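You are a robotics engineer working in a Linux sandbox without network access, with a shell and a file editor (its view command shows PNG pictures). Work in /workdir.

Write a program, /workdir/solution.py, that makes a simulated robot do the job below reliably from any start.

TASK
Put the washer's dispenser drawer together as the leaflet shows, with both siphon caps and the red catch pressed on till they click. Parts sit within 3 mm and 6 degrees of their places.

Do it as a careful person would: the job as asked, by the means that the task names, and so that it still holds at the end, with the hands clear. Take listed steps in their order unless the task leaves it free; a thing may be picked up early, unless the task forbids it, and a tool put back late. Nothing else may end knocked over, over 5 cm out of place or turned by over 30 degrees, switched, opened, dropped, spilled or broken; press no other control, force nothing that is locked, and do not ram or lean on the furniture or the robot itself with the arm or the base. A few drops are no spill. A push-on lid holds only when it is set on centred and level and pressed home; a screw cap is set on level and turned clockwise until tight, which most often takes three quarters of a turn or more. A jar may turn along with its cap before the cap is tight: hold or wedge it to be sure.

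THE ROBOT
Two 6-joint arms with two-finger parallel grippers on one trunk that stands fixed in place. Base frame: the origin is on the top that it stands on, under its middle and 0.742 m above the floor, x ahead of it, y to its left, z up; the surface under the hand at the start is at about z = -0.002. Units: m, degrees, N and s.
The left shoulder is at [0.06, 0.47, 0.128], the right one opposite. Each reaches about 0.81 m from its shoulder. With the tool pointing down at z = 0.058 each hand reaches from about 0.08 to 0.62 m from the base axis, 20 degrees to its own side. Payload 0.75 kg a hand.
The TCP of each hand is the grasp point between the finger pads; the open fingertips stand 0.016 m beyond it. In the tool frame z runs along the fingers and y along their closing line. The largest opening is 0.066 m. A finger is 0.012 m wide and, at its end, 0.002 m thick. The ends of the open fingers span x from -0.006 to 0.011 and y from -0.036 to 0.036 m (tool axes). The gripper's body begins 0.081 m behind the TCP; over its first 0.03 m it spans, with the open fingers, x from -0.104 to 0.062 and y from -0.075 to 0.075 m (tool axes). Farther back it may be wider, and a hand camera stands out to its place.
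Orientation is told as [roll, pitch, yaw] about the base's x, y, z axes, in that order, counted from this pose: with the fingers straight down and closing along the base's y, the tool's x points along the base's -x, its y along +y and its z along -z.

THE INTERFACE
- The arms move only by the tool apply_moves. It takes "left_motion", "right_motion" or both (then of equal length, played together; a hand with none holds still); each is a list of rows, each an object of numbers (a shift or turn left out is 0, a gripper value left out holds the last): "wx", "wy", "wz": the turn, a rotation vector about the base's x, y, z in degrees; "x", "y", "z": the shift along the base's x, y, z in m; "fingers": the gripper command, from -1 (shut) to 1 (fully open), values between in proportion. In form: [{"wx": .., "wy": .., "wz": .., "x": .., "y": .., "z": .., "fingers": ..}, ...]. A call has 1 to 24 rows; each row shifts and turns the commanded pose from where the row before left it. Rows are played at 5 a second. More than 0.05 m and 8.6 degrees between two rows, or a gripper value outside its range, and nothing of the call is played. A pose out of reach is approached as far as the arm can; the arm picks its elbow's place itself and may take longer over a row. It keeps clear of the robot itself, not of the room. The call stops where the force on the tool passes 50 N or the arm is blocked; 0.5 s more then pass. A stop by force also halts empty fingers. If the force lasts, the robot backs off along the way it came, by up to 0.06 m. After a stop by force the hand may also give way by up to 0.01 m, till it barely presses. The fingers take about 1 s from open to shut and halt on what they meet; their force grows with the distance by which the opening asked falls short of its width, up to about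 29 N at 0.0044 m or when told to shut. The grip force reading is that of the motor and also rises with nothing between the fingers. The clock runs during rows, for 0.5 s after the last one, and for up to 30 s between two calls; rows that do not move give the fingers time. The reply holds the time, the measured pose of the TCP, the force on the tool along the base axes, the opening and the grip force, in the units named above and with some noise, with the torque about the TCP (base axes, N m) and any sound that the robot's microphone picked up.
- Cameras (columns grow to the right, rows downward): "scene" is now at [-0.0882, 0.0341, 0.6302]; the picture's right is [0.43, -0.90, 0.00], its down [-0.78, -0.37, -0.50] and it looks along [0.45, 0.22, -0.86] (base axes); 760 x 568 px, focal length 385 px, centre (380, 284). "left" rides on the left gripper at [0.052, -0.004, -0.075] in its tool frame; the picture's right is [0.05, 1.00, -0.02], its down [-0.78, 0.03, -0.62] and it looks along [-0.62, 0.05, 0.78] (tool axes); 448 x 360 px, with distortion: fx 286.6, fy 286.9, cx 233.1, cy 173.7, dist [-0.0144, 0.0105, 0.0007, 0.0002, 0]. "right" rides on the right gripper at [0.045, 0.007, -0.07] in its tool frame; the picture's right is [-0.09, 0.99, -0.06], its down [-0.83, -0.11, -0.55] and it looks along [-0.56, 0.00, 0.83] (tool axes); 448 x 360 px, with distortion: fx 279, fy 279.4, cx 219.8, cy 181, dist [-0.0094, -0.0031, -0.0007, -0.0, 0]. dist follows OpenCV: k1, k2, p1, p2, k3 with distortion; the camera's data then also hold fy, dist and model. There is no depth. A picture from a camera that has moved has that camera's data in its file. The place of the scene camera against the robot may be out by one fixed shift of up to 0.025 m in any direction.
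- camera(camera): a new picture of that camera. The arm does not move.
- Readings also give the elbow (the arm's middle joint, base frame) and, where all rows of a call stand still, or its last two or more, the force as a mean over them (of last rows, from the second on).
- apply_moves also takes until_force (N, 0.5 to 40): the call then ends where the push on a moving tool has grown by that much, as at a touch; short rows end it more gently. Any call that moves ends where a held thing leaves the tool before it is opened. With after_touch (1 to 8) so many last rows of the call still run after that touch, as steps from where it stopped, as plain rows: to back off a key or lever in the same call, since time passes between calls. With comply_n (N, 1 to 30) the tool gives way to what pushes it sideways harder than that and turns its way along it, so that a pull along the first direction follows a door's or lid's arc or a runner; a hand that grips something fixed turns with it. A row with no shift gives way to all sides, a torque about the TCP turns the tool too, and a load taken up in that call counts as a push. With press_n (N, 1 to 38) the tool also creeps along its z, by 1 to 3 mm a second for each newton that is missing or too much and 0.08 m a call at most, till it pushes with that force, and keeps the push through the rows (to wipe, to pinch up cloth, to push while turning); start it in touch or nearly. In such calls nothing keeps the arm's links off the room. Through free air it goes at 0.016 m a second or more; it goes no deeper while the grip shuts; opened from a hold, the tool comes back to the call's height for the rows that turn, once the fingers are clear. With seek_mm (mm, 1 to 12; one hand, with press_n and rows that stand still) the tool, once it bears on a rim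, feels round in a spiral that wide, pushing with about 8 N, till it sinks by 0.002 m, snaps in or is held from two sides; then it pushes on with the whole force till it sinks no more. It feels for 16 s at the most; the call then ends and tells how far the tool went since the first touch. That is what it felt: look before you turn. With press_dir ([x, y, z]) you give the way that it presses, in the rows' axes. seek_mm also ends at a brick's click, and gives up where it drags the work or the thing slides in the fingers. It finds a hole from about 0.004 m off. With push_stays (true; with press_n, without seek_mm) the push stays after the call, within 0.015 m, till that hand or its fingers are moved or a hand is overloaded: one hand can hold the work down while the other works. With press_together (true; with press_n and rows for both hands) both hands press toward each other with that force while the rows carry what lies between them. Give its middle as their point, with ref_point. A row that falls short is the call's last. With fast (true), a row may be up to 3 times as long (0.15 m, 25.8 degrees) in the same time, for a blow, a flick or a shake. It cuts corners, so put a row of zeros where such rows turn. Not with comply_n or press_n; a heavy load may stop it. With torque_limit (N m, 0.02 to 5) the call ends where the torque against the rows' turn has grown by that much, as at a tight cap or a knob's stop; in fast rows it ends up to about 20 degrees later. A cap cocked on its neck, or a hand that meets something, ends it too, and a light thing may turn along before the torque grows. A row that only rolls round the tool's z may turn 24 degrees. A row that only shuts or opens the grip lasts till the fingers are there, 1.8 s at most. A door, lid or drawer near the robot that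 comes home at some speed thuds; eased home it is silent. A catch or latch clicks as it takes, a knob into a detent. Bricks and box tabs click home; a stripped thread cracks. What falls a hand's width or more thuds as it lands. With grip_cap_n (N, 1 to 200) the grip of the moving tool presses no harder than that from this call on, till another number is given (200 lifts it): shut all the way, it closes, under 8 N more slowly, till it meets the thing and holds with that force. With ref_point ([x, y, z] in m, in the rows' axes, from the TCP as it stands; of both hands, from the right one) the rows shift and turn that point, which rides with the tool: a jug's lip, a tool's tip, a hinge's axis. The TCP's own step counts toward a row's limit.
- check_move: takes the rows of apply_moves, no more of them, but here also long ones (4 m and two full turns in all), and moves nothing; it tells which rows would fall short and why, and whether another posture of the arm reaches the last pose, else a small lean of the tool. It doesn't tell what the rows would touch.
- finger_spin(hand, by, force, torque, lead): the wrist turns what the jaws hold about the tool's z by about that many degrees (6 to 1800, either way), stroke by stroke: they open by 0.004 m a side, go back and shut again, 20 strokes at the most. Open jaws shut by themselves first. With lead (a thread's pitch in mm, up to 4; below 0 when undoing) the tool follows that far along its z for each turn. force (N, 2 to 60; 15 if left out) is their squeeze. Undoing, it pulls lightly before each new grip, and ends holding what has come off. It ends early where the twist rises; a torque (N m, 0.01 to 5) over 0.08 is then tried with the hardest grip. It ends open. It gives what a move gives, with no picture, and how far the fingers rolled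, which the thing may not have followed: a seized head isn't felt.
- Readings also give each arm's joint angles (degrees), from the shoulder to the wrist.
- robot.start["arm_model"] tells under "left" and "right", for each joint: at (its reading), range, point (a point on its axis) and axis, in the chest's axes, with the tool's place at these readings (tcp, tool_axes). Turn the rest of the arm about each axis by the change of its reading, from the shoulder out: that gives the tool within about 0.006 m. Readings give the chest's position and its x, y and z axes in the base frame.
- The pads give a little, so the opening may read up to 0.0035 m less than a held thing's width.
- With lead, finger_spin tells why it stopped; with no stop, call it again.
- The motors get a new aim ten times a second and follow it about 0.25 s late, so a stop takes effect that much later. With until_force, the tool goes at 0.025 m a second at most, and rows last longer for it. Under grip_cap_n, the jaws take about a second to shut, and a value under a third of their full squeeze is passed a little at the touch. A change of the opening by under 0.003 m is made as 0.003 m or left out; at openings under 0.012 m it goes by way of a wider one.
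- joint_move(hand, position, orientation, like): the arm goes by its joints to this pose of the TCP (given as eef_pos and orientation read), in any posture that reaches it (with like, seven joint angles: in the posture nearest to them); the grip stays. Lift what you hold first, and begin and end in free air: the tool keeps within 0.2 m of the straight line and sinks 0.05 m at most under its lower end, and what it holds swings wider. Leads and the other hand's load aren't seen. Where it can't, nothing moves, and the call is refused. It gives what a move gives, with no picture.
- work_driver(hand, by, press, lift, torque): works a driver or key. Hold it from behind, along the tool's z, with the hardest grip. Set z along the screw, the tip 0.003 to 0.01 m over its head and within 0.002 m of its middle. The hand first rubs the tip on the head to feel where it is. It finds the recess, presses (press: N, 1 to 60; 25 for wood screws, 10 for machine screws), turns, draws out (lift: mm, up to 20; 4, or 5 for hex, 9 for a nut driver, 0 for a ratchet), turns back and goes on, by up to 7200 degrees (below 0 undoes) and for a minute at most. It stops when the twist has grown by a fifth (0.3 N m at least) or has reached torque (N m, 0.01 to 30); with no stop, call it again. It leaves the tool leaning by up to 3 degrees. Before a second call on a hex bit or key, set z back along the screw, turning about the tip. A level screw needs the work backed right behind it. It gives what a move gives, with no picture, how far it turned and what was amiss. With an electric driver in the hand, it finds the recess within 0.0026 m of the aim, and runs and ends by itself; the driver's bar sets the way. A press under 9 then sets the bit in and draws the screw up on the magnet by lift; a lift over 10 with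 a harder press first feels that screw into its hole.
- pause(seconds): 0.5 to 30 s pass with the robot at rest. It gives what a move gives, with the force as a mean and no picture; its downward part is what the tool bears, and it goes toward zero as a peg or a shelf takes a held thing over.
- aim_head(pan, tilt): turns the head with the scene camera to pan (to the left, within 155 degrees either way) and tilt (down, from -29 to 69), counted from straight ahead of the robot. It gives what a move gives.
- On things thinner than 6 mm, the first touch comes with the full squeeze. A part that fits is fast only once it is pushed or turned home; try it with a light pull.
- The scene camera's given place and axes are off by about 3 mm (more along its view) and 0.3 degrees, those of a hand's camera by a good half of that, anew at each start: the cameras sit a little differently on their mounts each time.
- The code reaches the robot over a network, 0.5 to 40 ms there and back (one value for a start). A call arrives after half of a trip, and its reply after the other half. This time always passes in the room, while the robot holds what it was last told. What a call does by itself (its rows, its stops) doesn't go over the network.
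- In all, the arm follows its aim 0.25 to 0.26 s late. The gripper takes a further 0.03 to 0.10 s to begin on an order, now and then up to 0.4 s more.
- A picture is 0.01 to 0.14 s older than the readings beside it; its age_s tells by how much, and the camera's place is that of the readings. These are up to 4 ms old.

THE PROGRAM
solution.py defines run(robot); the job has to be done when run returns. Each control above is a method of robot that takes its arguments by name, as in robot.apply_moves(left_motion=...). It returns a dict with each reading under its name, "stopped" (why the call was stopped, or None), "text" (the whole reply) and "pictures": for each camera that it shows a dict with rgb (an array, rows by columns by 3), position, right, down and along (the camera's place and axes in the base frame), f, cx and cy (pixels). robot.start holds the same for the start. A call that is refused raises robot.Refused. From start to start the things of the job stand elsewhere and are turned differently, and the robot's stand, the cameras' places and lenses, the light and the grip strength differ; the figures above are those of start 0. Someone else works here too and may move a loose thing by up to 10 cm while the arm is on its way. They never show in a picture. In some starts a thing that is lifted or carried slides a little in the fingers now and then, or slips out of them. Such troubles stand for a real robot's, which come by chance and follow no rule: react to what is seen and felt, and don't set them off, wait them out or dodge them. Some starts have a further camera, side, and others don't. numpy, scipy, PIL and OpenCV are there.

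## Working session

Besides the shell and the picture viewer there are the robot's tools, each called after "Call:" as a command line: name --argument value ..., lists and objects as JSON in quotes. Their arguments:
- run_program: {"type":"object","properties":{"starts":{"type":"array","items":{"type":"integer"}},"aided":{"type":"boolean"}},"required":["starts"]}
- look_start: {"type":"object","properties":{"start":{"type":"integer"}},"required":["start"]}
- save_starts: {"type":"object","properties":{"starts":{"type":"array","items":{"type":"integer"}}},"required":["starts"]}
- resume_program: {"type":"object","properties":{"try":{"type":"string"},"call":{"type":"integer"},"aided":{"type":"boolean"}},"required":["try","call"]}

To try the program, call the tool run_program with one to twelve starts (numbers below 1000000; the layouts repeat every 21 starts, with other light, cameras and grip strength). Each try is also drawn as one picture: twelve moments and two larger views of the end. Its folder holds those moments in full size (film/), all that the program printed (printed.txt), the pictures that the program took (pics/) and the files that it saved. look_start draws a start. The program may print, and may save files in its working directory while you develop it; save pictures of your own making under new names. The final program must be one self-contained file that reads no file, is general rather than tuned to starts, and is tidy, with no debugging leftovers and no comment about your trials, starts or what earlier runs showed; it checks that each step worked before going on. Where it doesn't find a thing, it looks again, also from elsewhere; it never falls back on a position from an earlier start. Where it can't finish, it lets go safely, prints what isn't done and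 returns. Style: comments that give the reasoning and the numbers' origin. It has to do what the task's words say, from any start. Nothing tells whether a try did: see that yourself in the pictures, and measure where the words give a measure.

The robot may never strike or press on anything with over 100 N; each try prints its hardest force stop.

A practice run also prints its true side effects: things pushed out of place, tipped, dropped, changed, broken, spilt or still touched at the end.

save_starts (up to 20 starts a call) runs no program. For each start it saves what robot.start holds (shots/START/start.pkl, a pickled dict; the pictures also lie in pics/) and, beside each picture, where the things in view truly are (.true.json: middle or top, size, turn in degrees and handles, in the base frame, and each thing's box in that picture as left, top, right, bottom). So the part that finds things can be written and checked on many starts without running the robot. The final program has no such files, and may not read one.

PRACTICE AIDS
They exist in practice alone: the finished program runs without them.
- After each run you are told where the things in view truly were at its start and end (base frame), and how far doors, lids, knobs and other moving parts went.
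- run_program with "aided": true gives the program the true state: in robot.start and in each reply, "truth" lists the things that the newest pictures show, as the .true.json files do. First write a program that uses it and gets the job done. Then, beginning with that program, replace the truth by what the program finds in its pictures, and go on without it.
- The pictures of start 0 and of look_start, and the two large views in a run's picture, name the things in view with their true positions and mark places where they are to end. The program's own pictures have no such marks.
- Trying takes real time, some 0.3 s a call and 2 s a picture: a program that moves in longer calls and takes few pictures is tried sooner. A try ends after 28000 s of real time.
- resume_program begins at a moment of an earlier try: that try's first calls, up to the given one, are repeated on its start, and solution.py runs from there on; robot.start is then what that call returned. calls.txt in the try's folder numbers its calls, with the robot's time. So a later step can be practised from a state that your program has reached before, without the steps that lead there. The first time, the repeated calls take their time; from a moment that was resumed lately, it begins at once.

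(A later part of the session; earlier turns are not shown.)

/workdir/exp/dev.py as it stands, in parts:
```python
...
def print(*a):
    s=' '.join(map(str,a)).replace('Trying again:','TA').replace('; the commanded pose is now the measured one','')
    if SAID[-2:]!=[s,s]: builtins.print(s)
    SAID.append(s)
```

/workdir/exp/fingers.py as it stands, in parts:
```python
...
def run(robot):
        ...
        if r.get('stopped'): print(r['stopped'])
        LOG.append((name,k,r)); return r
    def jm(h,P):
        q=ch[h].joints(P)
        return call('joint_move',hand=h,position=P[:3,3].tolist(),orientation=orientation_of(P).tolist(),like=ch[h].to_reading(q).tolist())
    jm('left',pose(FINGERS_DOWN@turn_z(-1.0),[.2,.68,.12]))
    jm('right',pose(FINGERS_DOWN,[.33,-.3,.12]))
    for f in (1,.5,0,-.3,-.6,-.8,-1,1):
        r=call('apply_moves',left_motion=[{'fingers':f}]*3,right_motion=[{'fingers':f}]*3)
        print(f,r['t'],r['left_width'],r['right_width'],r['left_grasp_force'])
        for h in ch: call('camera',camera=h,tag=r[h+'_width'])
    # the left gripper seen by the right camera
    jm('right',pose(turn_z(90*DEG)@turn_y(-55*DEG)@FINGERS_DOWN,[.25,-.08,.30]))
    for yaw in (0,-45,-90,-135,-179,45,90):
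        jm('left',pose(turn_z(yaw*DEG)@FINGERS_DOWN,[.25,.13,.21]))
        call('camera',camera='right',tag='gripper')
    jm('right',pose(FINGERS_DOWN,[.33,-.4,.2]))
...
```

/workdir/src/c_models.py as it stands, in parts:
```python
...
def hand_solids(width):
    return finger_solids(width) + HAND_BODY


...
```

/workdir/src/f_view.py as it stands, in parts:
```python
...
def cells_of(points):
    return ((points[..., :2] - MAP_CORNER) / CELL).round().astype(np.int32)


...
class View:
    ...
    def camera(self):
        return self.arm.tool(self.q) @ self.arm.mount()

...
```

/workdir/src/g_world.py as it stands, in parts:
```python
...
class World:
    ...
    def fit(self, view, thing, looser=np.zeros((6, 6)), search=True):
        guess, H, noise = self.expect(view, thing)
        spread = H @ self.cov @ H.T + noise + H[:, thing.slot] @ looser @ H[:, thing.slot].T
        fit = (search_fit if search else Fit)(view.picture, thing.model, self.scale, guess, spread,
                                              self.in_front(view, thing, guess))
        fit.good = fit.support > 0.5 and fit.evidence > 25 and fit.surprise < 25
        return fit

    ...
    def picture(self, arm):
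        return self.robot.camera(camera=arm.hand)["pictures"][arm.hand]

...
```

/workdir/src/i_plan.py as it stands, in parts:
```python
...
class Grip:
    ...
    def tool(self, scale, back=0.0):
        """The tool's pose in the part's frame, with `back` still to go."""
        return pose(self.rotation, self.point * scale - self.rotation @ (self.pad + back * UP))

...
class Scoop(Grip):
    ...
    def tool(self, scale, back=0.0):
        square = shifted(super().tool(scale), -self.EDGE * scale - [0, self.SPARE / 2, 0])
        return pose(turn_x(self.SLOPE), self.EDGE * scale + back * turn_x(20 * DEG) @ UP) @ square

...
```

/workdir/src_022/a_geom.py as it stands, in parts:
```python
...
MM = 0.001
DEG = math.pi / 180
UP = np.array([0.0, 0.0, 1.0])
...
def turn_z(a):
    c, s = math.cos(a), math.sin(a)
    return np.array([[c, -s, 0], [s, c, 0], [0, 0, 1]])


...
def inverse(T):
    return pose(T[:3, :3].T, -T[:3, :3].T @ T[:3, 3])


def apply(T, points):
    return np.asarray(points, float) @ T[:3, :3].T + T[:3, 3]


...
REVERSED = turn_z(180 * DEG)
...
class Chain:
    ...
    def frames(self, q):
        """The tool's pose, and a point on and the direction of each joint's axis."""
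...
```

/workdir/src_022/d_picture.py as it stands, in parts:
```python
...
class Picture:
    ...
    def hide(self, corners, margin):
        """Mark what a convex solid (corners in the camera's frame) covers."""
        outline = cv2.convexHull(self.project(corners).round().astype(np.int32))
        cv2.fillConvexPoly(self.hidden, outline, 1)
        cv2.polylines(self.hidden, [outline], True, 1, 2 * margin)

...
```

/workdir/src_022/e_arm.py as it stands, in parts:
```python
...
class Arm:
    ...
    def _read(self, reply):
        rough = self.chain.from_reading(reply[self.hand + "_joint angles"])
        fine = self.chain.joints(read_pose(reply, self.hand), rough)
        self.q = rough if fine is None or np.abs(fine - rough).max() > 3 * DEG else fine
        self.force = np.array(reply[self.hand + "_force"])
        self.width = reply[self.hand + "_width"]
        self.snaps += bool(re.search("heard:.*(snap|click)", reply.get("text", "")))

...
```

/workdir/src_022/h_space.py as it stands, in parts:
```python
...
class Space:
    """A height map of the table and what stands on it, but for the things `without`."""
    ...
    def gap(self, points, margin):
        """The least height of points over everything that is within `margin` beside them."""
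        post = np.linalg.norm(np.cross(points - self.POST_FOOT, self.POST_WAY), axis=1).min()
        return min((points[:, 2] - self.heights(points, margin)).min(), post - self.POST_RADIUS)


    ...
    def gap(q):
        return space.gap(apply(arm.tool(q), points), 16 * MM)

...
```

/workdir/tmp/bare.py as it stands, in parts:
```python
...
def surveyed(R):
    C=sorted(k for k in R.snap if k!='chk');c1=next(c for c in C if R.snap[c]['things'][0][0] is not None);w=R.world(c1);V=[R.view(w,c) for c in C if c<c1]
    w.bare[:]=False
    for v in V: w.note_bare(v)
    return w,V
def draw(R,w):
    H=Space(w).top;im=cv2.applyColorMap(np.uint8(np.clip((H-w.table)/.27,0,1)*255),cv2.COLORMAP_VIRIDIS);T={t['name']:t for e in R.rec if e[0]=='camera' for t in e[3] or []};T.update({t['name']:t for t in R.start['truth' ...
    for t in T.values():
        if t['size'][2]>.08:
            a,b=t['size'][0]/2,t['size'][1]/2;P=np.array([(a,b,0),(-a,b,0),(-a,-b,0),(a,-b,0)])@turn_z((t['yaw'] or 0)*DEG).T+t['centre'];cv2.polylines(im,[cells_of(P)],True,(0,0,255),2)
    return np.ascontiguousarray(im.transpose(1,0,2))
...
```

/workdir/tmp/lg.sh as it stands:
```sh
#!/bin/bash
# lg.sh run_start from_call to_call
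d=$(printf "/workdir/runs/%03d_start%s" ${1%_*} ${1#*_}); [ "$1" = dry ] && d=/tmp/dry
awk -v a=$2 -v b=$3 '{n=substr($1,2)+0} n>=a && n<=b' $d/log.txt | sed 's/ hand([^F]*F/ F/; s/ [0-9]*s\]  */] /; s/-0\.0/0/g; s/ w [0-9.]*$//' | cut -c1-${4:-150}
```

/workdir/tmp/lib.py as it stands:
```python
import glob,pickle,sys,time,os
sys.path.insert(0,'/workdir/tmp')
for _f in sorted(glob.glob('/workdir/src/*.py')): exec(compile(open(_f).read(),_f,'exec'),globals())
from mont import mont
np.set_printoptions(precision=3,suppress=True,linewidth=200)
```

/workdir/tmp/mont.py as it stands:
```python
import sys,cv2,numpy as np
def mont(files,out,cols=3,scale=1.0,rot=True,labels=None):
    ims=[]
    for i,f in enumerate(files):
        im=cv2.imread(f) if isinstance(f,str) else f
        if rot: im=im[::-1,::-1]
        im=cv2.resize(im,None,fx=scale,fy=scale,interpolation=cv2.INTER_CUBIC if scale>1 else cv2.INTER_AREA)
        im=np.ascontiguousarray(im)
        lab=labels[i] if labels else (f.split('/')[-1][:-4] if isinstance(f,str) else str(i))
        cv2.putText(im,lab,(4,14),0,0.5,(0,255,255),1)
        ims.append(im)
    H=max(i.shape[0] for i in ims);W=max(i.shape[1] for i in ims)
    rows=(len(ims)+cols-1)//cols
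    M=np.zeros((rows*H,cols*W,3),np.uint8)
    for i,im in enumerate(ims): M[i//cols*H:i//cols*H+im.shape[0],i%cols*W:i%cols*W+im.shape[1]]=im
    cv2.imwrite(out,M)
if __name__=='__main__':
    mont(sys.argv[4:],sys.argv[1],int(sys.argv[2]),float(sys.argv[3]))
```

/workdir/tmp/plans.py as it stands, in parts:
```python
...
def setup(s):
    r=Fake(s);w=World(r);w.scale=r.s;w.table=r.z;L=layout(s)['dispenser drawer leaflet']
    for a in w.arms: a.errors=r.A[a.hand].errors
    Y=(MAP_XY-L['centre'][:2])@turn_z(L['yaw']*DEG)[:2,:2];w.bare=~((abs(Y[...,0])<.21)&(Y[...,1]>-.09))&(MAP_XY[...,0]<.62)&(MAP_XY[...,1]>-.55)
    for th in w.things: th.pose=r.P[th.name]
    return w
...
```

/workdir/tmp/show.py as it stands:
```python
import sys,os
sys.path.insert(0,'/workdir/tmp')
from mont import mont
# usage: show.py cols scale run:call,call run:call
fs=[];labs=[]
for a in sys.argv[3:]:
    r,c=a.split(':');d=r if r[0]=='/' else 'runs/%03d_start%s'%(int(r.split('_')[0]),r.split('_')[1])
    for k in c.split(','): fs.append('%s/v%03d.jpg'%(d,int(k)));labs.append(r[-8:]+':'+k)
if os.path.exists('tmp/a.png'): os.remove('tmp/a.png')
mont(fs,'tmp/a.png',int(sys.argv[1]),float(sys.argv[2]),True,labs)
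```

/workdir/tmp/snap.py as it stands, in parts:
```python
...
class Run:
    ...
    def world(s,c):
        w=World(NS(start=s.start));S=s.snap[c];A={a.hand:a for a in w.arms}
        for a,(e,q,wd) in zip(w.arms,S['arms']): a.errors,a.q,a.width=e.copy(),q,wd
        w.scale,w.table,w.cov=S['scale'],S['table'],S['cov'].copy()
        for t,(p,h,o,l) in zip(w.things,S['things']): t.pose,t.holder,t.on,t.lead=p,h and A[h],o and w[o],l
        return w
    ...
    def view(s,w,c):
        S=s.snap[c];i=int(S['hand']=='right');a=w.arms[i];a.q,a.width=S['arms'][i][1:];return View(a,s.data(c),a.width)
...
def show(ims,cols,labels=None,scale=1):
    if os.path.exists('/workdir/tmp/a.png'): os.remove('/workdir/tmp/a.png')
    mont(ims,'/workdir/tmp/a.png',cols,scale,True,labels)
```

```bash
cd /workdir && grep -n "PICK\|TROUBLE\|ONLOOK\|TEXT\|LOWER\|PRESS" runs/023_start108/log.txt | cut -c1-150 | sed 's/^[0-9]*://'; cat src/e_arm.py; sed -n '/^# A finger/,$p' src/c_models.py
```

```text
[43 74s] PICK gate left lean -12 at (198.6 -23.8 23.2) lead 0.0 s 0.958 table -6.8 expect w 26.8
[56 93s] LOWER gate to (95.7 162.6 -2.6) mouth 30.7
[60 107s] ONLOOKER (195.3 66.0 152.1)
[96 152s] PICK catch right lean -90 at (432.9 -56.1 -0.1) lead 1.7 s 0.961 table -8.7 expect w 26.9
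[108 168s] LOWER catch to (282.8 -31.3 -0.0) mouth 0.0
[120 188s] PICK catch left lean 40 at (291.2 -25.5 0.8) lead 1.7 s 0.961 table -8.3 expect w 26.9
[122 197s]   TEXT None ['the left forearm leant on something, up to 5 N']
[133 208s] LOWER catch to (136.2 96.5 20.6) mouth 10.6
[157 236s] PRESS catch
[175 255s]   TEXT None ['heard: snap']
[182 263s] PICK bleach insert left lean 0 at (172.8 339.3 13.7) lead 0.0 s 0.959 table -8.4 expect w 50.3
[196 286s] LOWER bleach insert to (92.8 103.9 -4.4) mouth 30.7
[226 325s] PICK softener insert left lean -12 at (311.8 261.6 13.5) lead 0.0 s 0.960 table -8.6 expect w 50.3
[239 344s] LOWER softener insert to (24.2 113.3 -4.3) mouth 49.9
[275 396s] PICK bleach cap left lean 35 at (297.3 66.7 1.8) lead 3.5 s 0.960 table -8.4 expect w 22.1
[289 416s] LOWER bleach cap to (92.8 103.2 4.1) mouth 26.9
[295 434s] ONLOOKER (180.7 -184.8 273.8)
[297 434s] TROUBLE the drawer isn't where it was
[304 454s] LOWER bleach cap to (93.0 103.1 3.8) mouth 26.9
[309 469s] ONLOOKER (183.8 -186.1 271.8)
[311 469s] TROUBLE the drawer isn't where it was
[318 489s] LOWER bleach cap to (92.8 103.1 3.7) mouth 26.9
[323 504s] ONLOOKER (183.5 -184.8 273.7)
[325 504s] TROUBLE the drawer isn't where it was
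[332 524s] LOWER bleach cap to (92.8 103.0 3.7) mouth 26.9
[337 539s] ONLOOKER (181.7 -185.5 273.5)
[370 568s] PRESS bleach cap
[388 593s]   TEXT None ['heard: snap']
[395 601s] PICK softener cap left lean 45 at (1.0 290.4 2.0) lead 4.9 s 0.959 table -8.6 expect w 22.1
[409 621s] LOWER softener cap to (25.2 112.9 3.8) mouth 26.8
[414 639s] ONLOOKER (139.6 -164.8 231.3)
[444 664s] PRESS softener cap
[463 691s]   TEXT None ['heard: snap']
[471 704s] PICK fascia right lean 0 at (228.6 -212.0 25.1) lead 4.0 s 0.959 table -8.5 expect w 13.3
[483 720s] LOWER fascia to (144.3 -40.0 -8.5) mouth 0.0
[496 742s] PICK fascia left lean 0 at (144.0 -39.7 26.1) lead 4.0 s 0.959 table -8.3 expect w 13.3
[508 758s] LOWER fascia to (-26.9 154.1 -6.0) mouth 46.0
[514 778s] ONLOOKER (105.3 175.2 160.6)
[551 818s]   TEXT stopped in row 8 (left hand): the force on the tool passed its limit at 50 N (the readings are from after the stop) (hand on the
[551 818s] TROUBLE stopped in row 8 (left hand): the force on the tool passed its limit at 50 N (the readings are from after the stop) (hand on th
[552 823s]   TEXT None ['stops so far: 1, the hardest at 50 N']
[553 825s]   TEXT None ['stops so far: 1, the hardest at 50 N']
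[554 830s]   TEXT None ['stops so far: 1, the hardest at 50 N']
[555 832s]   TEXT None ['stops so far: 1, the hardest at 50 N']


# ----------------------------------------------------------------------------------------
# Driving a soft arm
# ----------------------------------------------------------------------------------------

class Trouble(Exception):
    """A step didn't go as planned; whoever catches this looks again and decides anew."""


class Impossible(Exception):
    """The job can't be finished."""


OPEN = 0.066
RIGHT_LIMIT = -0.59  # the table ends just beyond the right arm's foot, and a wall stands there
ROW_KEYS, ROW_UNITS = ("x", "y", "z", "wx", "wy", "wz"), np.repeat([1, DEG], 3)


class Arm:
    """One arm with its gripper and camera.

    `errors` is what the pictures have shown about it: six joint offsets, then shift and turn
    of its base, then shift and turn of its camera. Poses that go in and out are true poses.
    """

    # The motors act as springs (degrees per N m) and stick within a band (degrees) that
    # widens with the load on the shoulder and elbow gears. Measured with slow small steps.
    GIVE = np.array([0.17, 0.165, 0.125, 0.8, 0.5, 1.0]) * DEG
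    STICK = np.array([0.17, 0.25, 0.28, 0.18, 0.21, 0.1]) * DEG
    STICK_BY_LOAD = np.array([0, 0.53, 0.53, 0, 0, 0])

    def __init__(self, robot, hand):
        start = robot.start
        self.robot, self.hand = robot, hand
        self.chain = Chain(start, hand)
        self.bracket = inverse(read_pose(start, hand)) @ Picture(start["pictures"][hand]).told
        self.errors = np.zeros(18)
        # What the commands still lack: a shift and a turn, joint offsets, and wider bands.
        self.trim = np.zeros(18)
        self.trim_cov = np.diag(np.repeat([2 * MM, 0.2 * DEG, 0.1 * DEG], [3, 3, 12]) ** 2)
        self.barred = []  # postures in which the robot would meet itself
        self.snaps = 0
        self._read(start)
        self.command = self.chain.tool(self.q + self._lag(self.q, np.zeros(6)))

    def _read(self, reply):
        rough = self.chain.from_reading(reply[self.hand + "_joint angles"])
        fine = self.chain.joints(read_pose(reply, self.hand), rough)
        self.q = rough if fine is None or np.abs(fine - rough).max() > 3 * DEG else fine
        self.force = np.array(reply[self.hand + "_force"])
        self.width = reply[self.hand + "_width"]
        self.snaps += bool(re.search("heard:.*(snap|click)", reply.get("text", "")))

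    def base(self):
        rotation, shoulder = turn(self.errors[9:12]), self.chain.shoulder
        return pose(rotation, shoulder + self.errors[6:9] - rotation @ shoulder)

    def mount(self):
        return nudged(self.bracket, self.errors[12:])

    def tool(self, q=None):
        return self.base() @ self.chain.tool((self.q if q is None else q) + self.errors[:6])

    def joints_for(self, T):
        q = self.chain.joints(inverse(self.base()) @ T)
        return None if q is None else q - self.errors[:6]

    def strain(self, q):
        """A posture's cost: a straight elbow or wrist and joints near a limit steer badly."""
        if q is None or self.chain.room(q) < 4 * DEG or q[2] < 22 * DEG or q[4] < 12 * DEG:
            return math.inf
        if self.chain.elbow(q)[1] < RIGHT_LIMIT + 0.06:
            return math.inf
        if self.barred and np.abs(self.barred - q).max(1).min() < 6 * DEG:
            return math.inf
        slack = np.array([self.chain.room(q) / 20, (q[2] - 15 * DEG) / 45, q[4] / 40]) / DEG
        return 6 * np.sum(np.maximum(1 - slack, 0) ** 2)

    def _lag(self, q, way, push=0.0):
        """How far the command has to lead joints that move that way and push down so hard."""
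        T, points, axes = self.chain.frames(q)
        # Weights (N) that act at the elbow, the wrist and the TCP stand for the links' masses.
        loads = [(2, points[2], 6.9), (3, points[3], 9.0), (6, T[:3, 3], 2.75 - push)]
        sag = np.zeros(6)
        for joints, point, weight in loads:
            sag[:joints] += weight * np.cross(point - points, axes)[:joints, 2] * self.GIVE[:joints]
        return way * (self.STICK + self.STICK_BY_LOAD * np.abs(sag)) - sag + self._terms(q, way) @ self.trim

    def _terms(self, q, way):
        return np.c_[np.linalg.pinv(self.chain.jacobian(q), 0.01), np.eye(6), np.diag(way)]

    def _learn(self, short, way, travel):
        """A Kalman step for the trim from how far the joints fell short of their aim."""
        root = math.sqrt(min(travel, 1) + 0.01)
        drift = np.repeat([0.15 * MM, 0.01 * DEG, 0.07 * DEG * root, 0.02 * DEG * root], [3, 3, 6, 6])
        self.trim_cov += np.diag(drift ** 2)
        H = self._terms(self.q, way)
        # A joint that wasn't sent anywhere may stand anywhere in its band, and tells nothing.
        noise = H[:, :6] @ spread_of(0.4, 0.1) @ H[:, :6].T + np.diag(np.where(np.abs(way) == 1, 0.1 * DEG, 1) ** 2)
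        gain = self.trim_cov @ H.T @ np.linalg.inv(H @ self.trim_cov @ H.T + noise)
        self.trim += gain @ short
        self.trim_cov -= gain @ H @ self.trim_cov

    def _play(self, rows, **options):
        for first in range(0, len(rows), 24):
            try:
                reply = self.robot.apply_moves(**{self.hand + "_motion": rows[first:first + 24]}, **options)
            except self.robot.Refused as refusal:
                raise Trouble(str(refusal)) from refusal
            self._read(reply)
            for row in rows[first:first + 24]:
                self.command = nudged(self.command, [row.get(key, 0) for key in ROW_KEYS] * ROW_UNITS)
            if reply["stopped"]:
                self.command = read_pose(reply, self.hand)
                raise Trouble(reply["stopped"])
            if "out of reach" in reply["text"]:
                raise Trouble("the %s arm fell short" % self.hand)

    def _rows(self, aims, split=True):
        rows, at = [], self.command
        for aim in map(self.chain.tool, aims):
            step = difference(aim, at) / ROW_UNITS
            n = 1 + split * int(max(np.linalg.norm(step[:3]) / 0.049, np.linalg.norm(step[3:]) / 8.5))
            rows += [dict(zip(ROW_KEYS, (step / n).tolist()))] * n
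            at = aim
        return rows

    def refusals(self, path):
        """Asks the robot at which of some 16 points of a path the arm would fall short."""
        points = path[::-(len(path) // 17 + 1)][::-1]
        rows = self._rows([q + self._lag(q, np.zeros(6)) for q in points], split=False)
        text = self.robot.check_move(**{self.hand + "_motion": rows})["text"]
        listed = re.search(r"fall short: row ([\d, ]+)", text)
        numbers = re.findall(r"\d+", listed.group(1)) if listed else []
        return [str(n + 1) in numbers for n in range(len(rows))]

    def reaches(self, T):
        q = self.joints_for(T)
        if q is not None and self.refusals(list(np.linspace(self.q, q, 7)[1:]))[-1]:
            self.barred.append(q)
        return self.strain(q) < math.inf

    def follow(self, path, free=True, **options):
        """Go through these joint readings. In free air, learn from what is left over."""
        before = self.q
        ways = np.clip(np.diff([before] + list(path), axis=0) / (0.08 * DEG), -1, 1)
        # The first aim only takes up the slack, so that all joints set off together.
        aims = [before + self._lag(before, 0.7 * ways[0])]
        aims += [q + self._lag(q, way) for q, way in zip(path, ways)]
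        self._play(self._rows(aims + aims[-1:]), **options)
        if free:
            short = np.clip(path[-1] - self.q, -DEG, DEG)
            stuck = np.abs(self.q - before) < 0.03 * DEG
            short[stuck] += 0.2 * DEG * ways[-1, stuck]
            self._learn(short, ways[-1], np.abs(self.q - before).max())

    def line(self, T, step=0.015):
        """Joint readings along the straight way to T."""
        start = self.tool()
        way = difference(T, start)
        n = int(max(np.linalg.norm(way[:3]) / step, np.linalg.norm(way[3:]) / (4 * DEG))) + 1
        path = [self.joints_for(nudged(start, way * k / n)) for k in range(1, n + 1)]
        if any(q is None or self.chain.room(q) < 0 for q in path) \
                or np.abs(np.diff([self.q] + path, axis=0)).max() > 40 * DEG:
            raise Trouble("a pose is out of reach")
        return path

    def move(self, T, step=0.015, free=True):
        """Straight to T. A long way down ends at a touch; 20 N is well above the joints' friction."""
        guard = {"until_force": 20} if T[2, 3] < self.tool()[2, 3] - 8 * MM else {}
        self.follow(self.line(T, step), free, **guard)

    def miss(self, T, point):
        """How far that point of the tool is from where it would be at T."""
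        return apply(self.tool(), point) - apply(T, point)

    def push(self, T, force):
        """Bear straight down from T with about that force."""
        q = self.joints_for(T)
        way = np.linalg.solve(self.chain.jacobian(q), [0, 0, -2 * MM, 0, 0, 0]) / (0.15 * DEG)
        self._play(self._rows([q + self._lag(q, np.clip(way, -1, 1), force)]))

    def fingers(self, width, rows=2):
        self._play([{"fingers": float(np.clip(2 * width / OPEN - 1, -1, 1))}] * rows)
# A finger in the tool's frame with the jaws shut: a wedge that thins towards its tip.
FINGER_END = np.array([(x, y, 16.5) for x in (-0.5, 9.5) for y in (0, 1.6)] + [
    (-19.4, 5.2, -35.5), (19.5, 5.2, -35.5), (-14, 18.7, -21.5), (16.9, 18.7, -21.5)]) * MM
FINGER_ROOT = np.vstack([block((-14, 17), (4, 19), (-62, -21.5)),
                         block((-19, 20), (5, 45), (-62, -50))]) * MM
# The finger rail, the big camera on the -x side, and the gripper's motor up to the wrist.
HAND_BODY = [block(16, 75, (-100, -72)) * MM, block((-100, -50), 28, (-135, -96)) * MM,
             block((-60, 35), 35, (-230, -95)) * MM]
PAD = np.array([4.5, 0, 12]) * MM  # the middle of what the fingertips pinch


def finger_solids(width, parts=(FINGER_END, FINGER_ROOT)):
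    return [(part + [0, width / 2, 0]) * [1, side, 1] for side in (1, -1) for part in parts]


def hand_solids(width):
    return finger_solids(width) + HAND_BODY


def fingertip_model(width):
    model = Model([[part / MM] for part in finger_solids(width, [FINGER_END])], 2, "black", 0.1)
    model.shape.length *= np.where(model.shape.points[:, 2] > -8 * MM, 1, 0.05)
    return model
```

```bash
cd /workdir && tmp/lg.sh 23_108 544 556 150; tmp/lg.sh 23_108 295 298; tmp/lg.sh 23_108 120 123; ls runs/023_start108/film | tr '\n' ' '; grep -h "TEXT" runs/02[123]_*/log.txt | grep -v "heard: snap'\]$\|stops so far\|left the tool" | sed 's/^\[[0-9 s]*\] *//' | cut -c1-140 | sort | uniq -c | sort -rn | head -20; python tmp/show.py 2 0.7 23_108:296,297
```

```text
[544] (0.2 1.3 2.6)(0.2 0 -0.3) F (0.0 1.9 4.6)
[545] (0.6 1.3 1.8)(0.2 -0.2 -0.2) F (0.9 1.3 14.6)
[545] SUNK True (0.2 0.0 1.8)
[549] look l drawer 0.62/351/8 fascia 0.54/274/1 sI 0.66/201/19 
[549] STEP fascia (0.3 1.4 3.1)(-0.1 1.2 0.1)
[551] TEXT stopped in row 8 (left hand): the force on the tool passed its limit at 50 N (the readings are from after the stop) (hand on the other arm)
[551] TROUBLE stopped in row 8 (left hand): the force on the tool passed its limit at 50 N (the readings are from after the stop) (hand on the other a
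[552] TEXT None ['stops so far: 1, the hardest at 50 N']
[553] TEXT None ['stops so far: 1, the hardest at 50 N']
[554] TEXT None ['stops so far: 1, the hardest at 50 N']
[555] TEXT None ['stops so far: 1, the hardest at 50 N']
[555] END liquid gate (0.5 0.5 0.1) 0 0
[555] END release catch (0.3 0.4 -0.5) -1 0
[555] END bleach insert (-0.1 1.1 0) 0 0
[555] END softener insert (-1.1 0.4 0) 0 0
[555] END bleach siphon cap (-0.1 1.1 -0.1) 0 0
[555] END softener siphon cap (-1.1 0.4 -0.1) 0 0
[555] END fascia panel (-0.1 1.2 -0.3) 0 0
[555] END cpu 45
[295] (120.6 -114.8 221.9)(51.1 -22.0 124.7) F (-0.6 1.6 1.7)
[295] ONLOOKER (180.7 -184.8 273.8)
[296] look l drawer 0.81/786/0 sI 0.90/502/2 bI 0.95/203/1 gate 0.76/151/1 catch 0.90/48/4 
[297] look r fascia 0.98/54/0 sI 0.63/107/1 bI 0.52/68/1 block 0.67/215/3 sC 0.64/44/0 catch 0.78/31/2 MISSED ['drawer']
[297] TROUBLE the drawer isn't where it was
[297] STEP bleach cap 
[297] INSPECT drawer 3.1
[120] PICK catch left lean 40 at (291.2 -25.5 0.8) lead 1.7 s 0.961 table -8.3 expect
[122] TEXT None ['the left forearm leant on something, up to 5 N']
[122] (-2.4 0.1 -42.9)(0.3 0.6 0.0) F (-8.3 7.4 1.0)
[123] (-2.1 1.1 -42.9)(0.1 0.7 0.2) F (-0.1 -0.2 1.7)
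00_0s.png 01_38s.png 02_67s.png 03_106s.png 04_152s.png 05_217s.png 06_269s.png 07_372s.png 08_524s.png 09_682s.png 10_756s.png 11_832s.png       3 TEXT None ['heard: thud']
      1 TEXT None ['the left forearm leant on something, up to 5 N']
```

View /workdir/tmp/a.png

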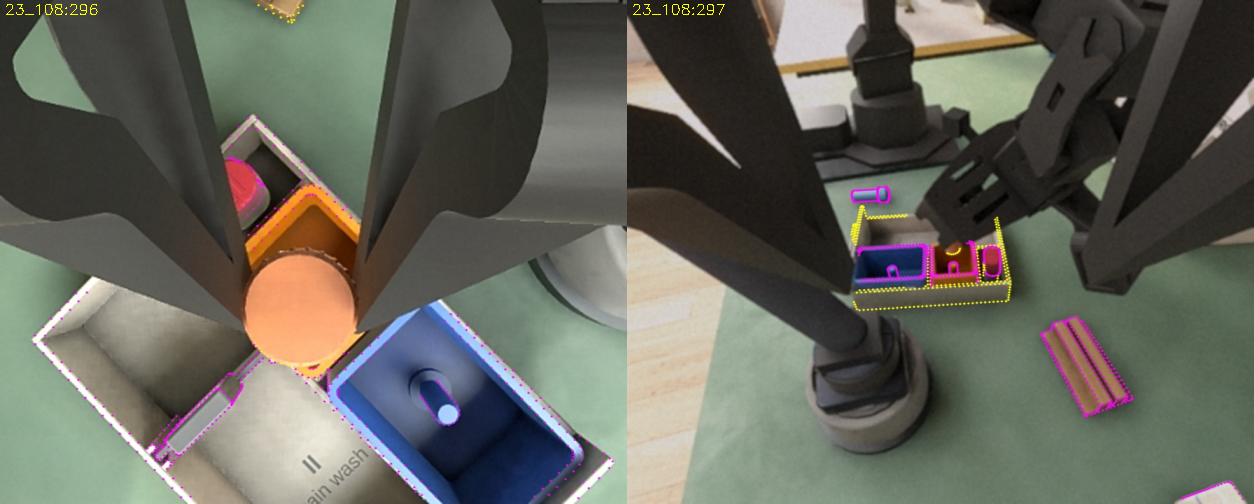

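View /workdir/runs/023_start108/film.png

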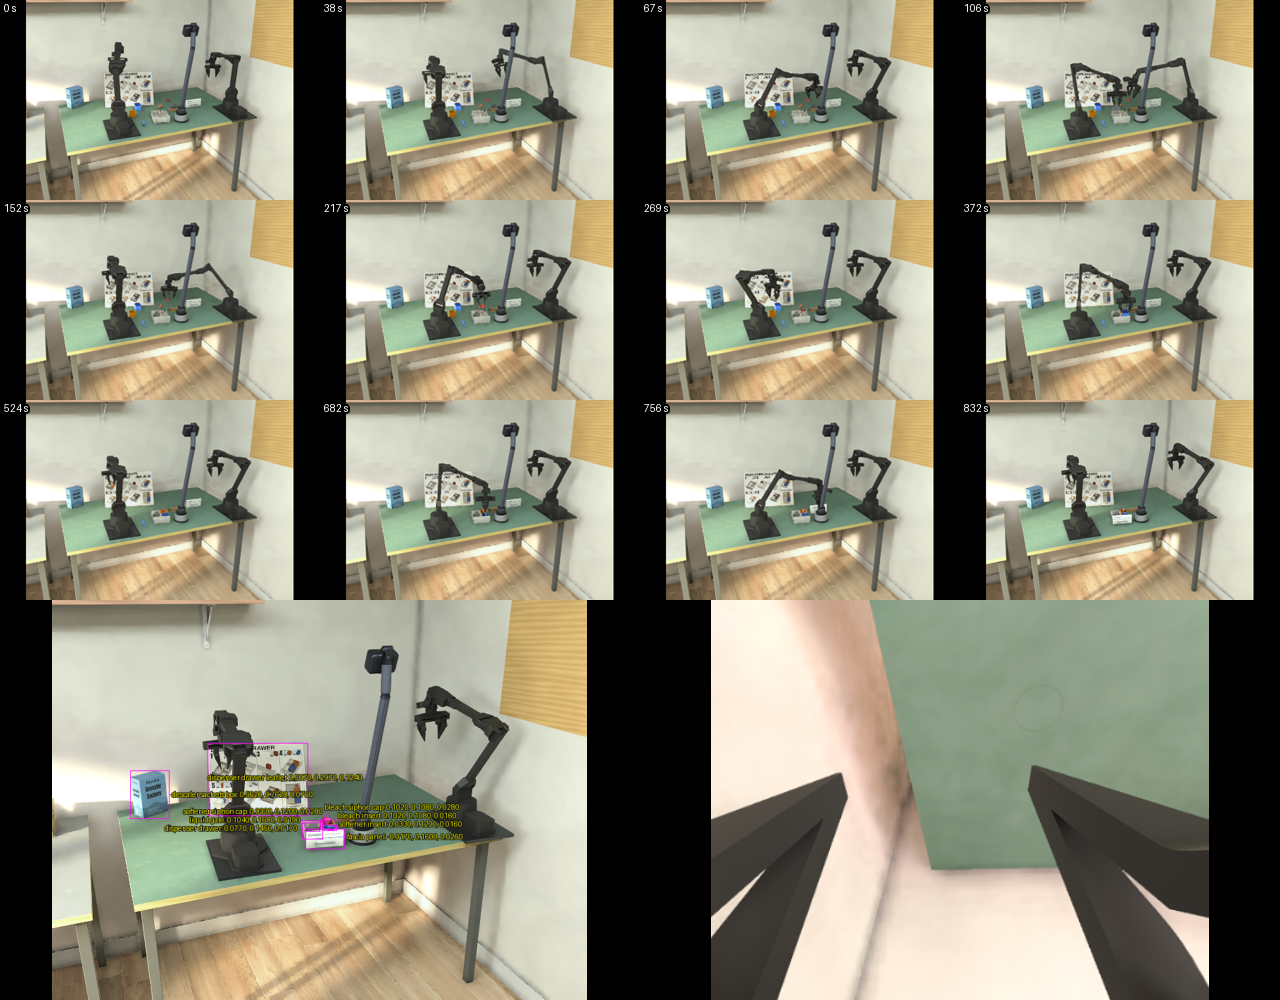

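```bash
cd /workdir/tmp && export OMP_NUM_THREADS=1 OPENBLAS_NUM_THREADS=1; sed -n '/^class Chain/,$p' ../src/a_geom.py | grep -n "def \|\"\"\"" ; cat bare.py; cat ../src/j_place.py
```

```text
2:    """Waist, shoulder, elbow and a spherical wrist, with the lengths of arm_model.
6:    """
13:    def __init__(self, start, hand):
20:    def from_reading(self, angles):
23:    def elbow(self, q):
26:    def frames(self, q):
27:        """The tool's pose, and a point on and the direction of each joint's axis."""
38:    def tool(self, q):
41:    def jacobian(self, q):
45:    def joints(self, T, near=None):
46:        """The elbow-up joints for a tool pose, or None where the arm is too short."""
63:    def room(self, q):
64:        """How far the joints are from their nearest limit."""
from snap import *
def surveyed(R):
    C=sorted(k for k in R.snap if k!='chk');c1=next(c for c in C if R.snap[c]['things'][0][0] is not None);w=R.world(c1);V=[R.view(w,c) for c in C if c<c1]
    w.bare[:]=False
    for v in V: w.note_bare(v)
    return w,V
def draw(R,w):
    H=Space(w).top;im=cv2.applyColorMap(np.uint8(np.clip((H-w.table)/.27,0,1)*255),cv2.COLORMAP_VIRIDIS);T={t['name']:t for e in R.rec if e[0]=='camera' for t in e[3] or []};T.update({t['name']:t for t in R.start['truth']})
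    for t in T.values():
        if t['size'][2]>.08:
            a,b=t['size'][0]/2,t['size'][1]/2;P=np.array([(a,b,0),(-a,b,0),(-a,-b,0),(a,-b,0)])@turn_z((t['yaw'] or 0)*DEG).T+t['centre'];cv2.polylines(im,[cells_of(P)],True,(0,0,255),2)
    return np.ascontiguousarray(im.transpose(1,0,2))
if __name__=='__main__':
    show([draw(R,surveyed(R)[0]) for R in map(Run,sys.argv[1:])],3,sys.argv[1:],.6)


# ----------------------------------------------------------------------------------------
# Lowering a part into its seat
# ----------------------------------------------------------------------------------------

class Descent:
    """Takes a held part down to the pose target(), whose rim it meets `mouth` above that."""

    def __init__(self, world, thing, target, mouth):
        self.world, self.thing, self.arm = world, thing, thing.holder
        self.target, self.mouth = target, mouth
        self.offset = np.zeros(3)
        self.onlooker = None  # the other arm, if its camera watches from the side

    def look(self):
        if self.onlooker is None:
            return self.world.look(self.arm)
        # Seen from the hand that holds it, the fascia is white on white and only misleads.
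        self.world.look(self.arm, without=self.world["fascia"])
        return self.world.look(self.onlooker)

    def aim(self, rise):
        return shifted(self.target() @ pose(None, self.offset), rise * UP) @ inverse(self.thing.pose)

    def miss(self):
        return self.arm.miss(self.aim(0), self.thing.pose[:3, 3])

    def centre(self, play):
        """Come down to just over the rim. Joints that keep moving one way stick least, so the
        sideways corrections are made on the way down, and from higher up again if need be."""
        rise, lowest = self.miss()[2], self.mouth + 2.5 * MM
        for _ in range(16):
            centred = np.linalg.norm((self.miss() - rise * UP) @ self.target()[:3, :3] / play) < 1
            if rise > lowest:
                rise = max(rise - (4 if centred else 2) * MM, lowest)
            elif centred:
                return
            else:
                rise += 4 * MM
            self.arm.move(self.aim(rise))

    def feel_in(self, way):
        """Shift that way, up against a wall. Then bear down lightly and, while that gains nothing,
        sway along the wall. True once past the rim."""
        for free in (True, False):
            self.offset = self.offset + way / 2
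            self.arm.move(self.aim(self.mouth + 2.5 * MM), free=free)
        sways = [1] * 2 + [-1] * 5 + [1] * 7
        while sways and self.miss()[2] > self.mouth - 11 * MM:
            rise = self.miss()[2]
            self.arm.move(self.aim(rise - 2.5 * MM), free=False)
            if self.miss()[2] > rise - MM:
                self.offset[0] += sways.pop(0) * 1.5 * MM
        return bool(sways)

    def sink(self, guided=False):
        """Go on down till the part bears on something. True if that is the seat. A part that is
        `guided` by its seat already isn't steered any more."""
        arm, held = self.arm, self.thing.pose
        rise, check = self.miss()[2], self.mouth - 3 * MM
        while rise > -12 * MM and self.miss()[2] - rise < 7 * MM and arm.force[2] < 9:
            # On a rim, a part may just swivel between the pads with hardly more force than the
            # joints' friction shows (4 N), so it has to be looked at.
            if rise > 7 * MM and (rise < check or arm.force[2] > 4.3):
                self.look()
                check = check if rise >= check else -1
                if guided:
                    self.offset = self.offset + self.miss() * [1, 1, 0] @ self.target()[:3, :3]
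                if np.linalg.norm(difference(self.thing.pose, held)[3:]) > 4 * DEG:
                    return False
            rise -= 3 * MM
            arm.move(self.aim(rise), free=False)
        return self.miss()[2] < 7 * MM


def bear_down(arm, limit):
    """Push harder and harder from where the tool is, till something snaps in or at `limit` N."""
    snaps, T = arm.snaps, arm.tool()
    for force in range(4, limit + 24, 4):
        arm.push(T, force)
        if arm.snaps > snaps or arm.force[2] > limit:
            break
    arm.push(arm.tool(), 0)
```

```bash
cd /workdir/tmp && export OMP_NUM_THREADS=1 OPENBLAS_NUM_THREADS=1; cat > t11.py <<'E'
from bare import *
for d in sorted(glob.glob('/workdir/runs/02[123]_*')):
    r=d.split('/')[-1].replace('_start','_');R=Run(r);w=surveyed(R)[0];S=Space(w)
    T={t['name']:t for e in R.rec if e[0]=='camera' for t in e[3] or []};t=T['dispenser drawer leaflet'];sz=np.array(t['size']);Rz=turn_z(t['yaw']*DEG)
    if Rz[0,1]<0: Rz=Rz@REVERSED
    top=np.array([(x,y,sz[2]/2*z) for x in np.linspace(-1,1,30)*sz[0]/2 for y,z in ((0,1),(-sz[1]/8,.5),(-sz[1]/4,0))])@Rz.T+t['centre']
    o=[]
    for i,e in enumerate(R.rec):
        if e[0]!='move': continue
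        a=w.arms[int('right_motion' in e[1])];a._read(e[2]);el,wr=a.chain.frames(a.q)[1][2:4];P=np.linspace(el,wr,12)
        o.append((np.linalg.norm(P[:,None]-top,axis=2).min()/MM,S.gap(P-.03*UP,30*MM)/MM,i+1,wr[2]/MM))
    o=np.array(o);print(r,o[o[:,0].argmin()].round(),o[o[:,1].argmin()].round(),(o[:,1]<0).sum())
print(sz)
E
python t11.py
```

```text
021_11 [146. 240. 280. 282.] [163.  54. 324. 199.] 0
021_12 [111. 151. 341. 211.] [290.  72. 580. 153.] 0
021_16 [131. 145. 565. 169.] [430. 102. 588. 182.] 0
021_17 [143. 171. 243. 250.] [ 497. -659.  567.  363.] 2
021_7 [ 73. 166. 291. 185.] [ 570. -627.  636.  374.] 31
021_8 [186. 182. 296. 250.] [478.  44. 367. 159.] 0
022_0 [135. 122. 117. 158.] [404.  80. 701. 206.] 0
022_14 [193. 185.  90. 248.] [524.  80. 294. 205.] 0
022_18 [107. 188. 300. 215.] [554.  80. 280. 292.] 0
022_19 [178. 150. 388. 242.] [287.  79. 128. 127.] 0
022_20 [169. 172. 255. 244.] [505. 119. 133. 141.] 0
022_22 [102. 164. 432. 191.] [185.  90. 338. 155.] 0
022_30 [ 66.  69. 398. 185.] [713.  46. 614. 334.] 0
022_34 [133. 170. 456. 263.] [273.  75. 384. 156.] 0
023_105 [175. 158. 275. 186.] [469.  82.  58. 333.] 0
023_106 [ 95. 164. 386. 191.] [535.  60. 402. 282.] 0
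023_107 [116. 139. 343. 180.] [371.  93. 302. 153.] 0
023_108 [ 13.  40. 123. 179.] [ 28.  38. 125. 161.] 0
023_109 [140. 192. 161. 257.] [571.  47. 420. 263.] 0
023_110 [162. 188.  82. 254.] [246.  98. 386. 164.] 0
023_111 [152. 204.  50. 249.] [272. 118. 108. 145.] 0
023_112 [ 85. 179. 298. 199.] [313.  83. 384. 152.] 0
023_113 [124. 183. 414. 213.] [479.  44. 375. 159.] 0
023_114 [101. 164. 297. 186.] [104.  87. 306. 153.] 0
023_20 [ 81. 109. 308. 166.] [ 87.  85. 312. 158.] 0
023_22 [100. 166. 365. 191.] [306.  88. 124. 147.] 0
[0.401 0.184 0.253]
```

```bash
cd /workdir/tmp && export OMP_NUM_THREADS=1 OPENBLAS_NUM_THREADS=1; cat > t12.py <<'E'
from bare import *
ims=[]
for r,c in (('23_108',123),('22_30',398)):
    R=Run(r);w,V=surveyed(R);im=draw(R,w);e=R.rec[c-1];a=w.arms[int('right_motion' in e[1])];a._read(e[2]);F=a.chain.frames(a.q);P=np.vstack([F[1][:4],F[0][:3,3]]);print(P)
    cv2.polylines(im,[np.ascontiguousarray(cells_of(P)[:,::-1])],False,(255,255,255),2);ims.append(im)
ims+=[Run('23_108').start['pictures']['scene']['rgb'][::-1,::-1,::-1]]
show(ims,3,None,.7)
E
python t12.py
```

```text
[[ 0.06   0.47   0.128]
 [ 0.06   0.47   0.128]
 [ 0.254  0.281  0.271]
 [ 0.458  0.081  0.179]
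 [ 0.335 -0.015  0.054]]
[[0.06  0.47  0.128]
 [0.06  0.47  0.128]
 [0.26  0.423 0.355]
 [0.501 0.367 0.185]
 [0.377 0.3   0.044]]
```

View /workdir/tmp/a.png

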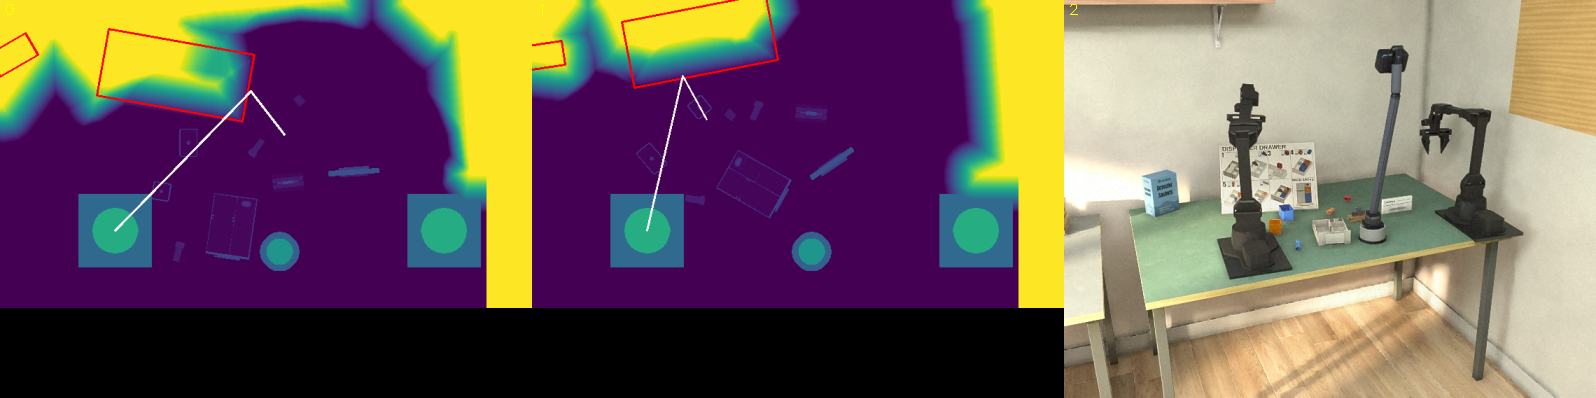

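```bash
cd /workdir && for s in 109 113; do grep -B3 "TROUBLE" runs/023_start$s/log.txt | cut -c1-140; done; grep -A12 "TROUBLE" runs/023_start107/log.txt | cut -c1-120
```

```text
[408 583s]      (1.1 -0.8 58.1)(0.1 0.1 0.3) hand(-0.6 0.2 -0.4)(1.0 0.1 0.1) F (5.0 -6.6 -1.3) w 13.0
[409 583s]   look l sI 0.66/154/1 bI 0.69/80/0 block 0.82/90/0 gate 0.84/149/0 bC 0.72/63/1 
[410 583s]   look r fascia 0.66/303/1 block 0.74/159/1 MISSED ['drawer']
[410 583s] TROUBLE the drawer isn't where it was
[495 717s] ONLOOKER (-81.8 -241.7 56.5)
[496 717s]   look l drawer 0.72/208/2 sI 0.93/358/0 bI 0.93/383/2 gate 0.77/49/0 sC 0.88/141/3 bC 0.82/138/2 catch 0.90/39/0 
[497 717s]   look r sI 0.59/41/2 MISSED ['drawer']
[497 717s] TROUBLE the drawer isn't where it was
--
[507 741s] ONLOOKER (-84.1 -241.8 57.0)
[508 741s]   look l drawer 0.71/208/1 sI 0.90/356/1 bI 0.90/381/1 gate 0.63/43/2 sC 0.89/144/1 bC 0.81/134/1 catch 0.92/42/0 
[509 741s]   look r sI 0.57/42/1 MISSED ['drawer']
[509 741s] TROUBLE the drawer isn't where it was
--
[519 765s] ONLOOKER (-82.7 -241.8 54.9)
[520 765s]   look l drawer 0.70/206/1 sI 0.91/365/1 bI 0.91/387/1 gate 0.69/48/1 sC 0.89/144/1 bC 0.80/136/1 
[521 765s]   look r sI 0.62/40/1 MISSED ['drawer']
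[521 765s] TROUBLE the drawer isn't where it was
[212 302s] TROUBLE stopped in row 7 (left hand): the held thing left the tool; the commanded pose is now the measured on
[212 302s] STEP softener insert 
[212 302s]   lose softener insert
[216 310s]   look l drawer 0.87/378/1 fascia 0.77/376/0 gate 0.60/39/1 bC 0.90/66/0 
[216 310s] found softener insert (300.2 -32.4 18.1) up 1.00 lead 0.0 n 1
[216 310s] INSPECT softener insert 0.0
[218 313s]   look l drawer 0.84/91/0 fascia 0.75/558/3 sI 0.94/708/0 
[218 313s] PICK softener insert left lean 12 at (300.3 -32.4 18.1) lead 0.0 s 1.000 table -5.0 expect w 52.4
[221 325s]      (1.9 -0.3 -55.9)(0.4 -1.5 0.1) F (5.0 -9.7 -0.1) w 65.9
[222 326s]      (1.9 -0.3 -55.9)(0.4 -1.5 0.1) F (4.6 -8.5 0.2) w 65.9
[223 326s]   look l fascia 0.78/192/13 sI 0.96/663/0 sC 0.72/98/1 bC 0.83/152/0 
[224 328s]      (-1.6 0.8 -34.4)(0.1 -1.7 -0.4) F (0.7 -2.0 3.2) w 65.9
[225 328s]   look l fascia 0.88/175/1 sI 0.96/756/1 sC 0.72/58/0 bC 0.82/153/0 
```

```bash
cd /workdir/tmp && export OMP_NUM_THREADS=1 OPENBLAS_NUM_THREADS=1; cat > t13.py <<'E'
from snap import *
ims=[]
for a in sys.argv[2:]:
    r,c=a.split(':');c=int(c);R=Run(r);w=R.world(c);v=R.view(w,c);th=w[sys.argv[1]]
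    for o in w.arms:
        for s in hand_solids(o.width) if o is not v.arm else ():
            k=apply(inverse(v.camera())@o.tool(),s)
            if k[:,2].min()>.03: v.picture.hide(k,3)
    f=w.fit(v,th);print(a,'%.2f %.0f %.0f %.2f'%(f.support,f.evidence,f.surprise,f.share))
    z=3;im=cv2.resize(v.picture.rgb[:,:,::-1],None,fx=z,fy=z,interpolation=cv2.INTER_CUBIC)
    for q,g in zip(f.outline.uv,f.agree): cv2.circle(im,tuple((((q+.5)*z-.5)).round().astype(int).tolist()),1,(0,int(255*g),int(255*(1-g))),-1)
    a=np.maximum(f.outline.uv.min(0)-25,0)*z;b=(f.outline.uv.max(0)+25)*z;ims.append(im[int(a[1]):int(b[1]),int(a[0]):int(b[0])])
show(ims,3,None,1)
E
python t13.py drawer 23_113:497 23_109:410 23_108:297
```

```text
23_113:497 0.31 159 5 0.41
23_109:410 0.48 151 1 0.33
23_108:297 0.45 253 1 0.54
```

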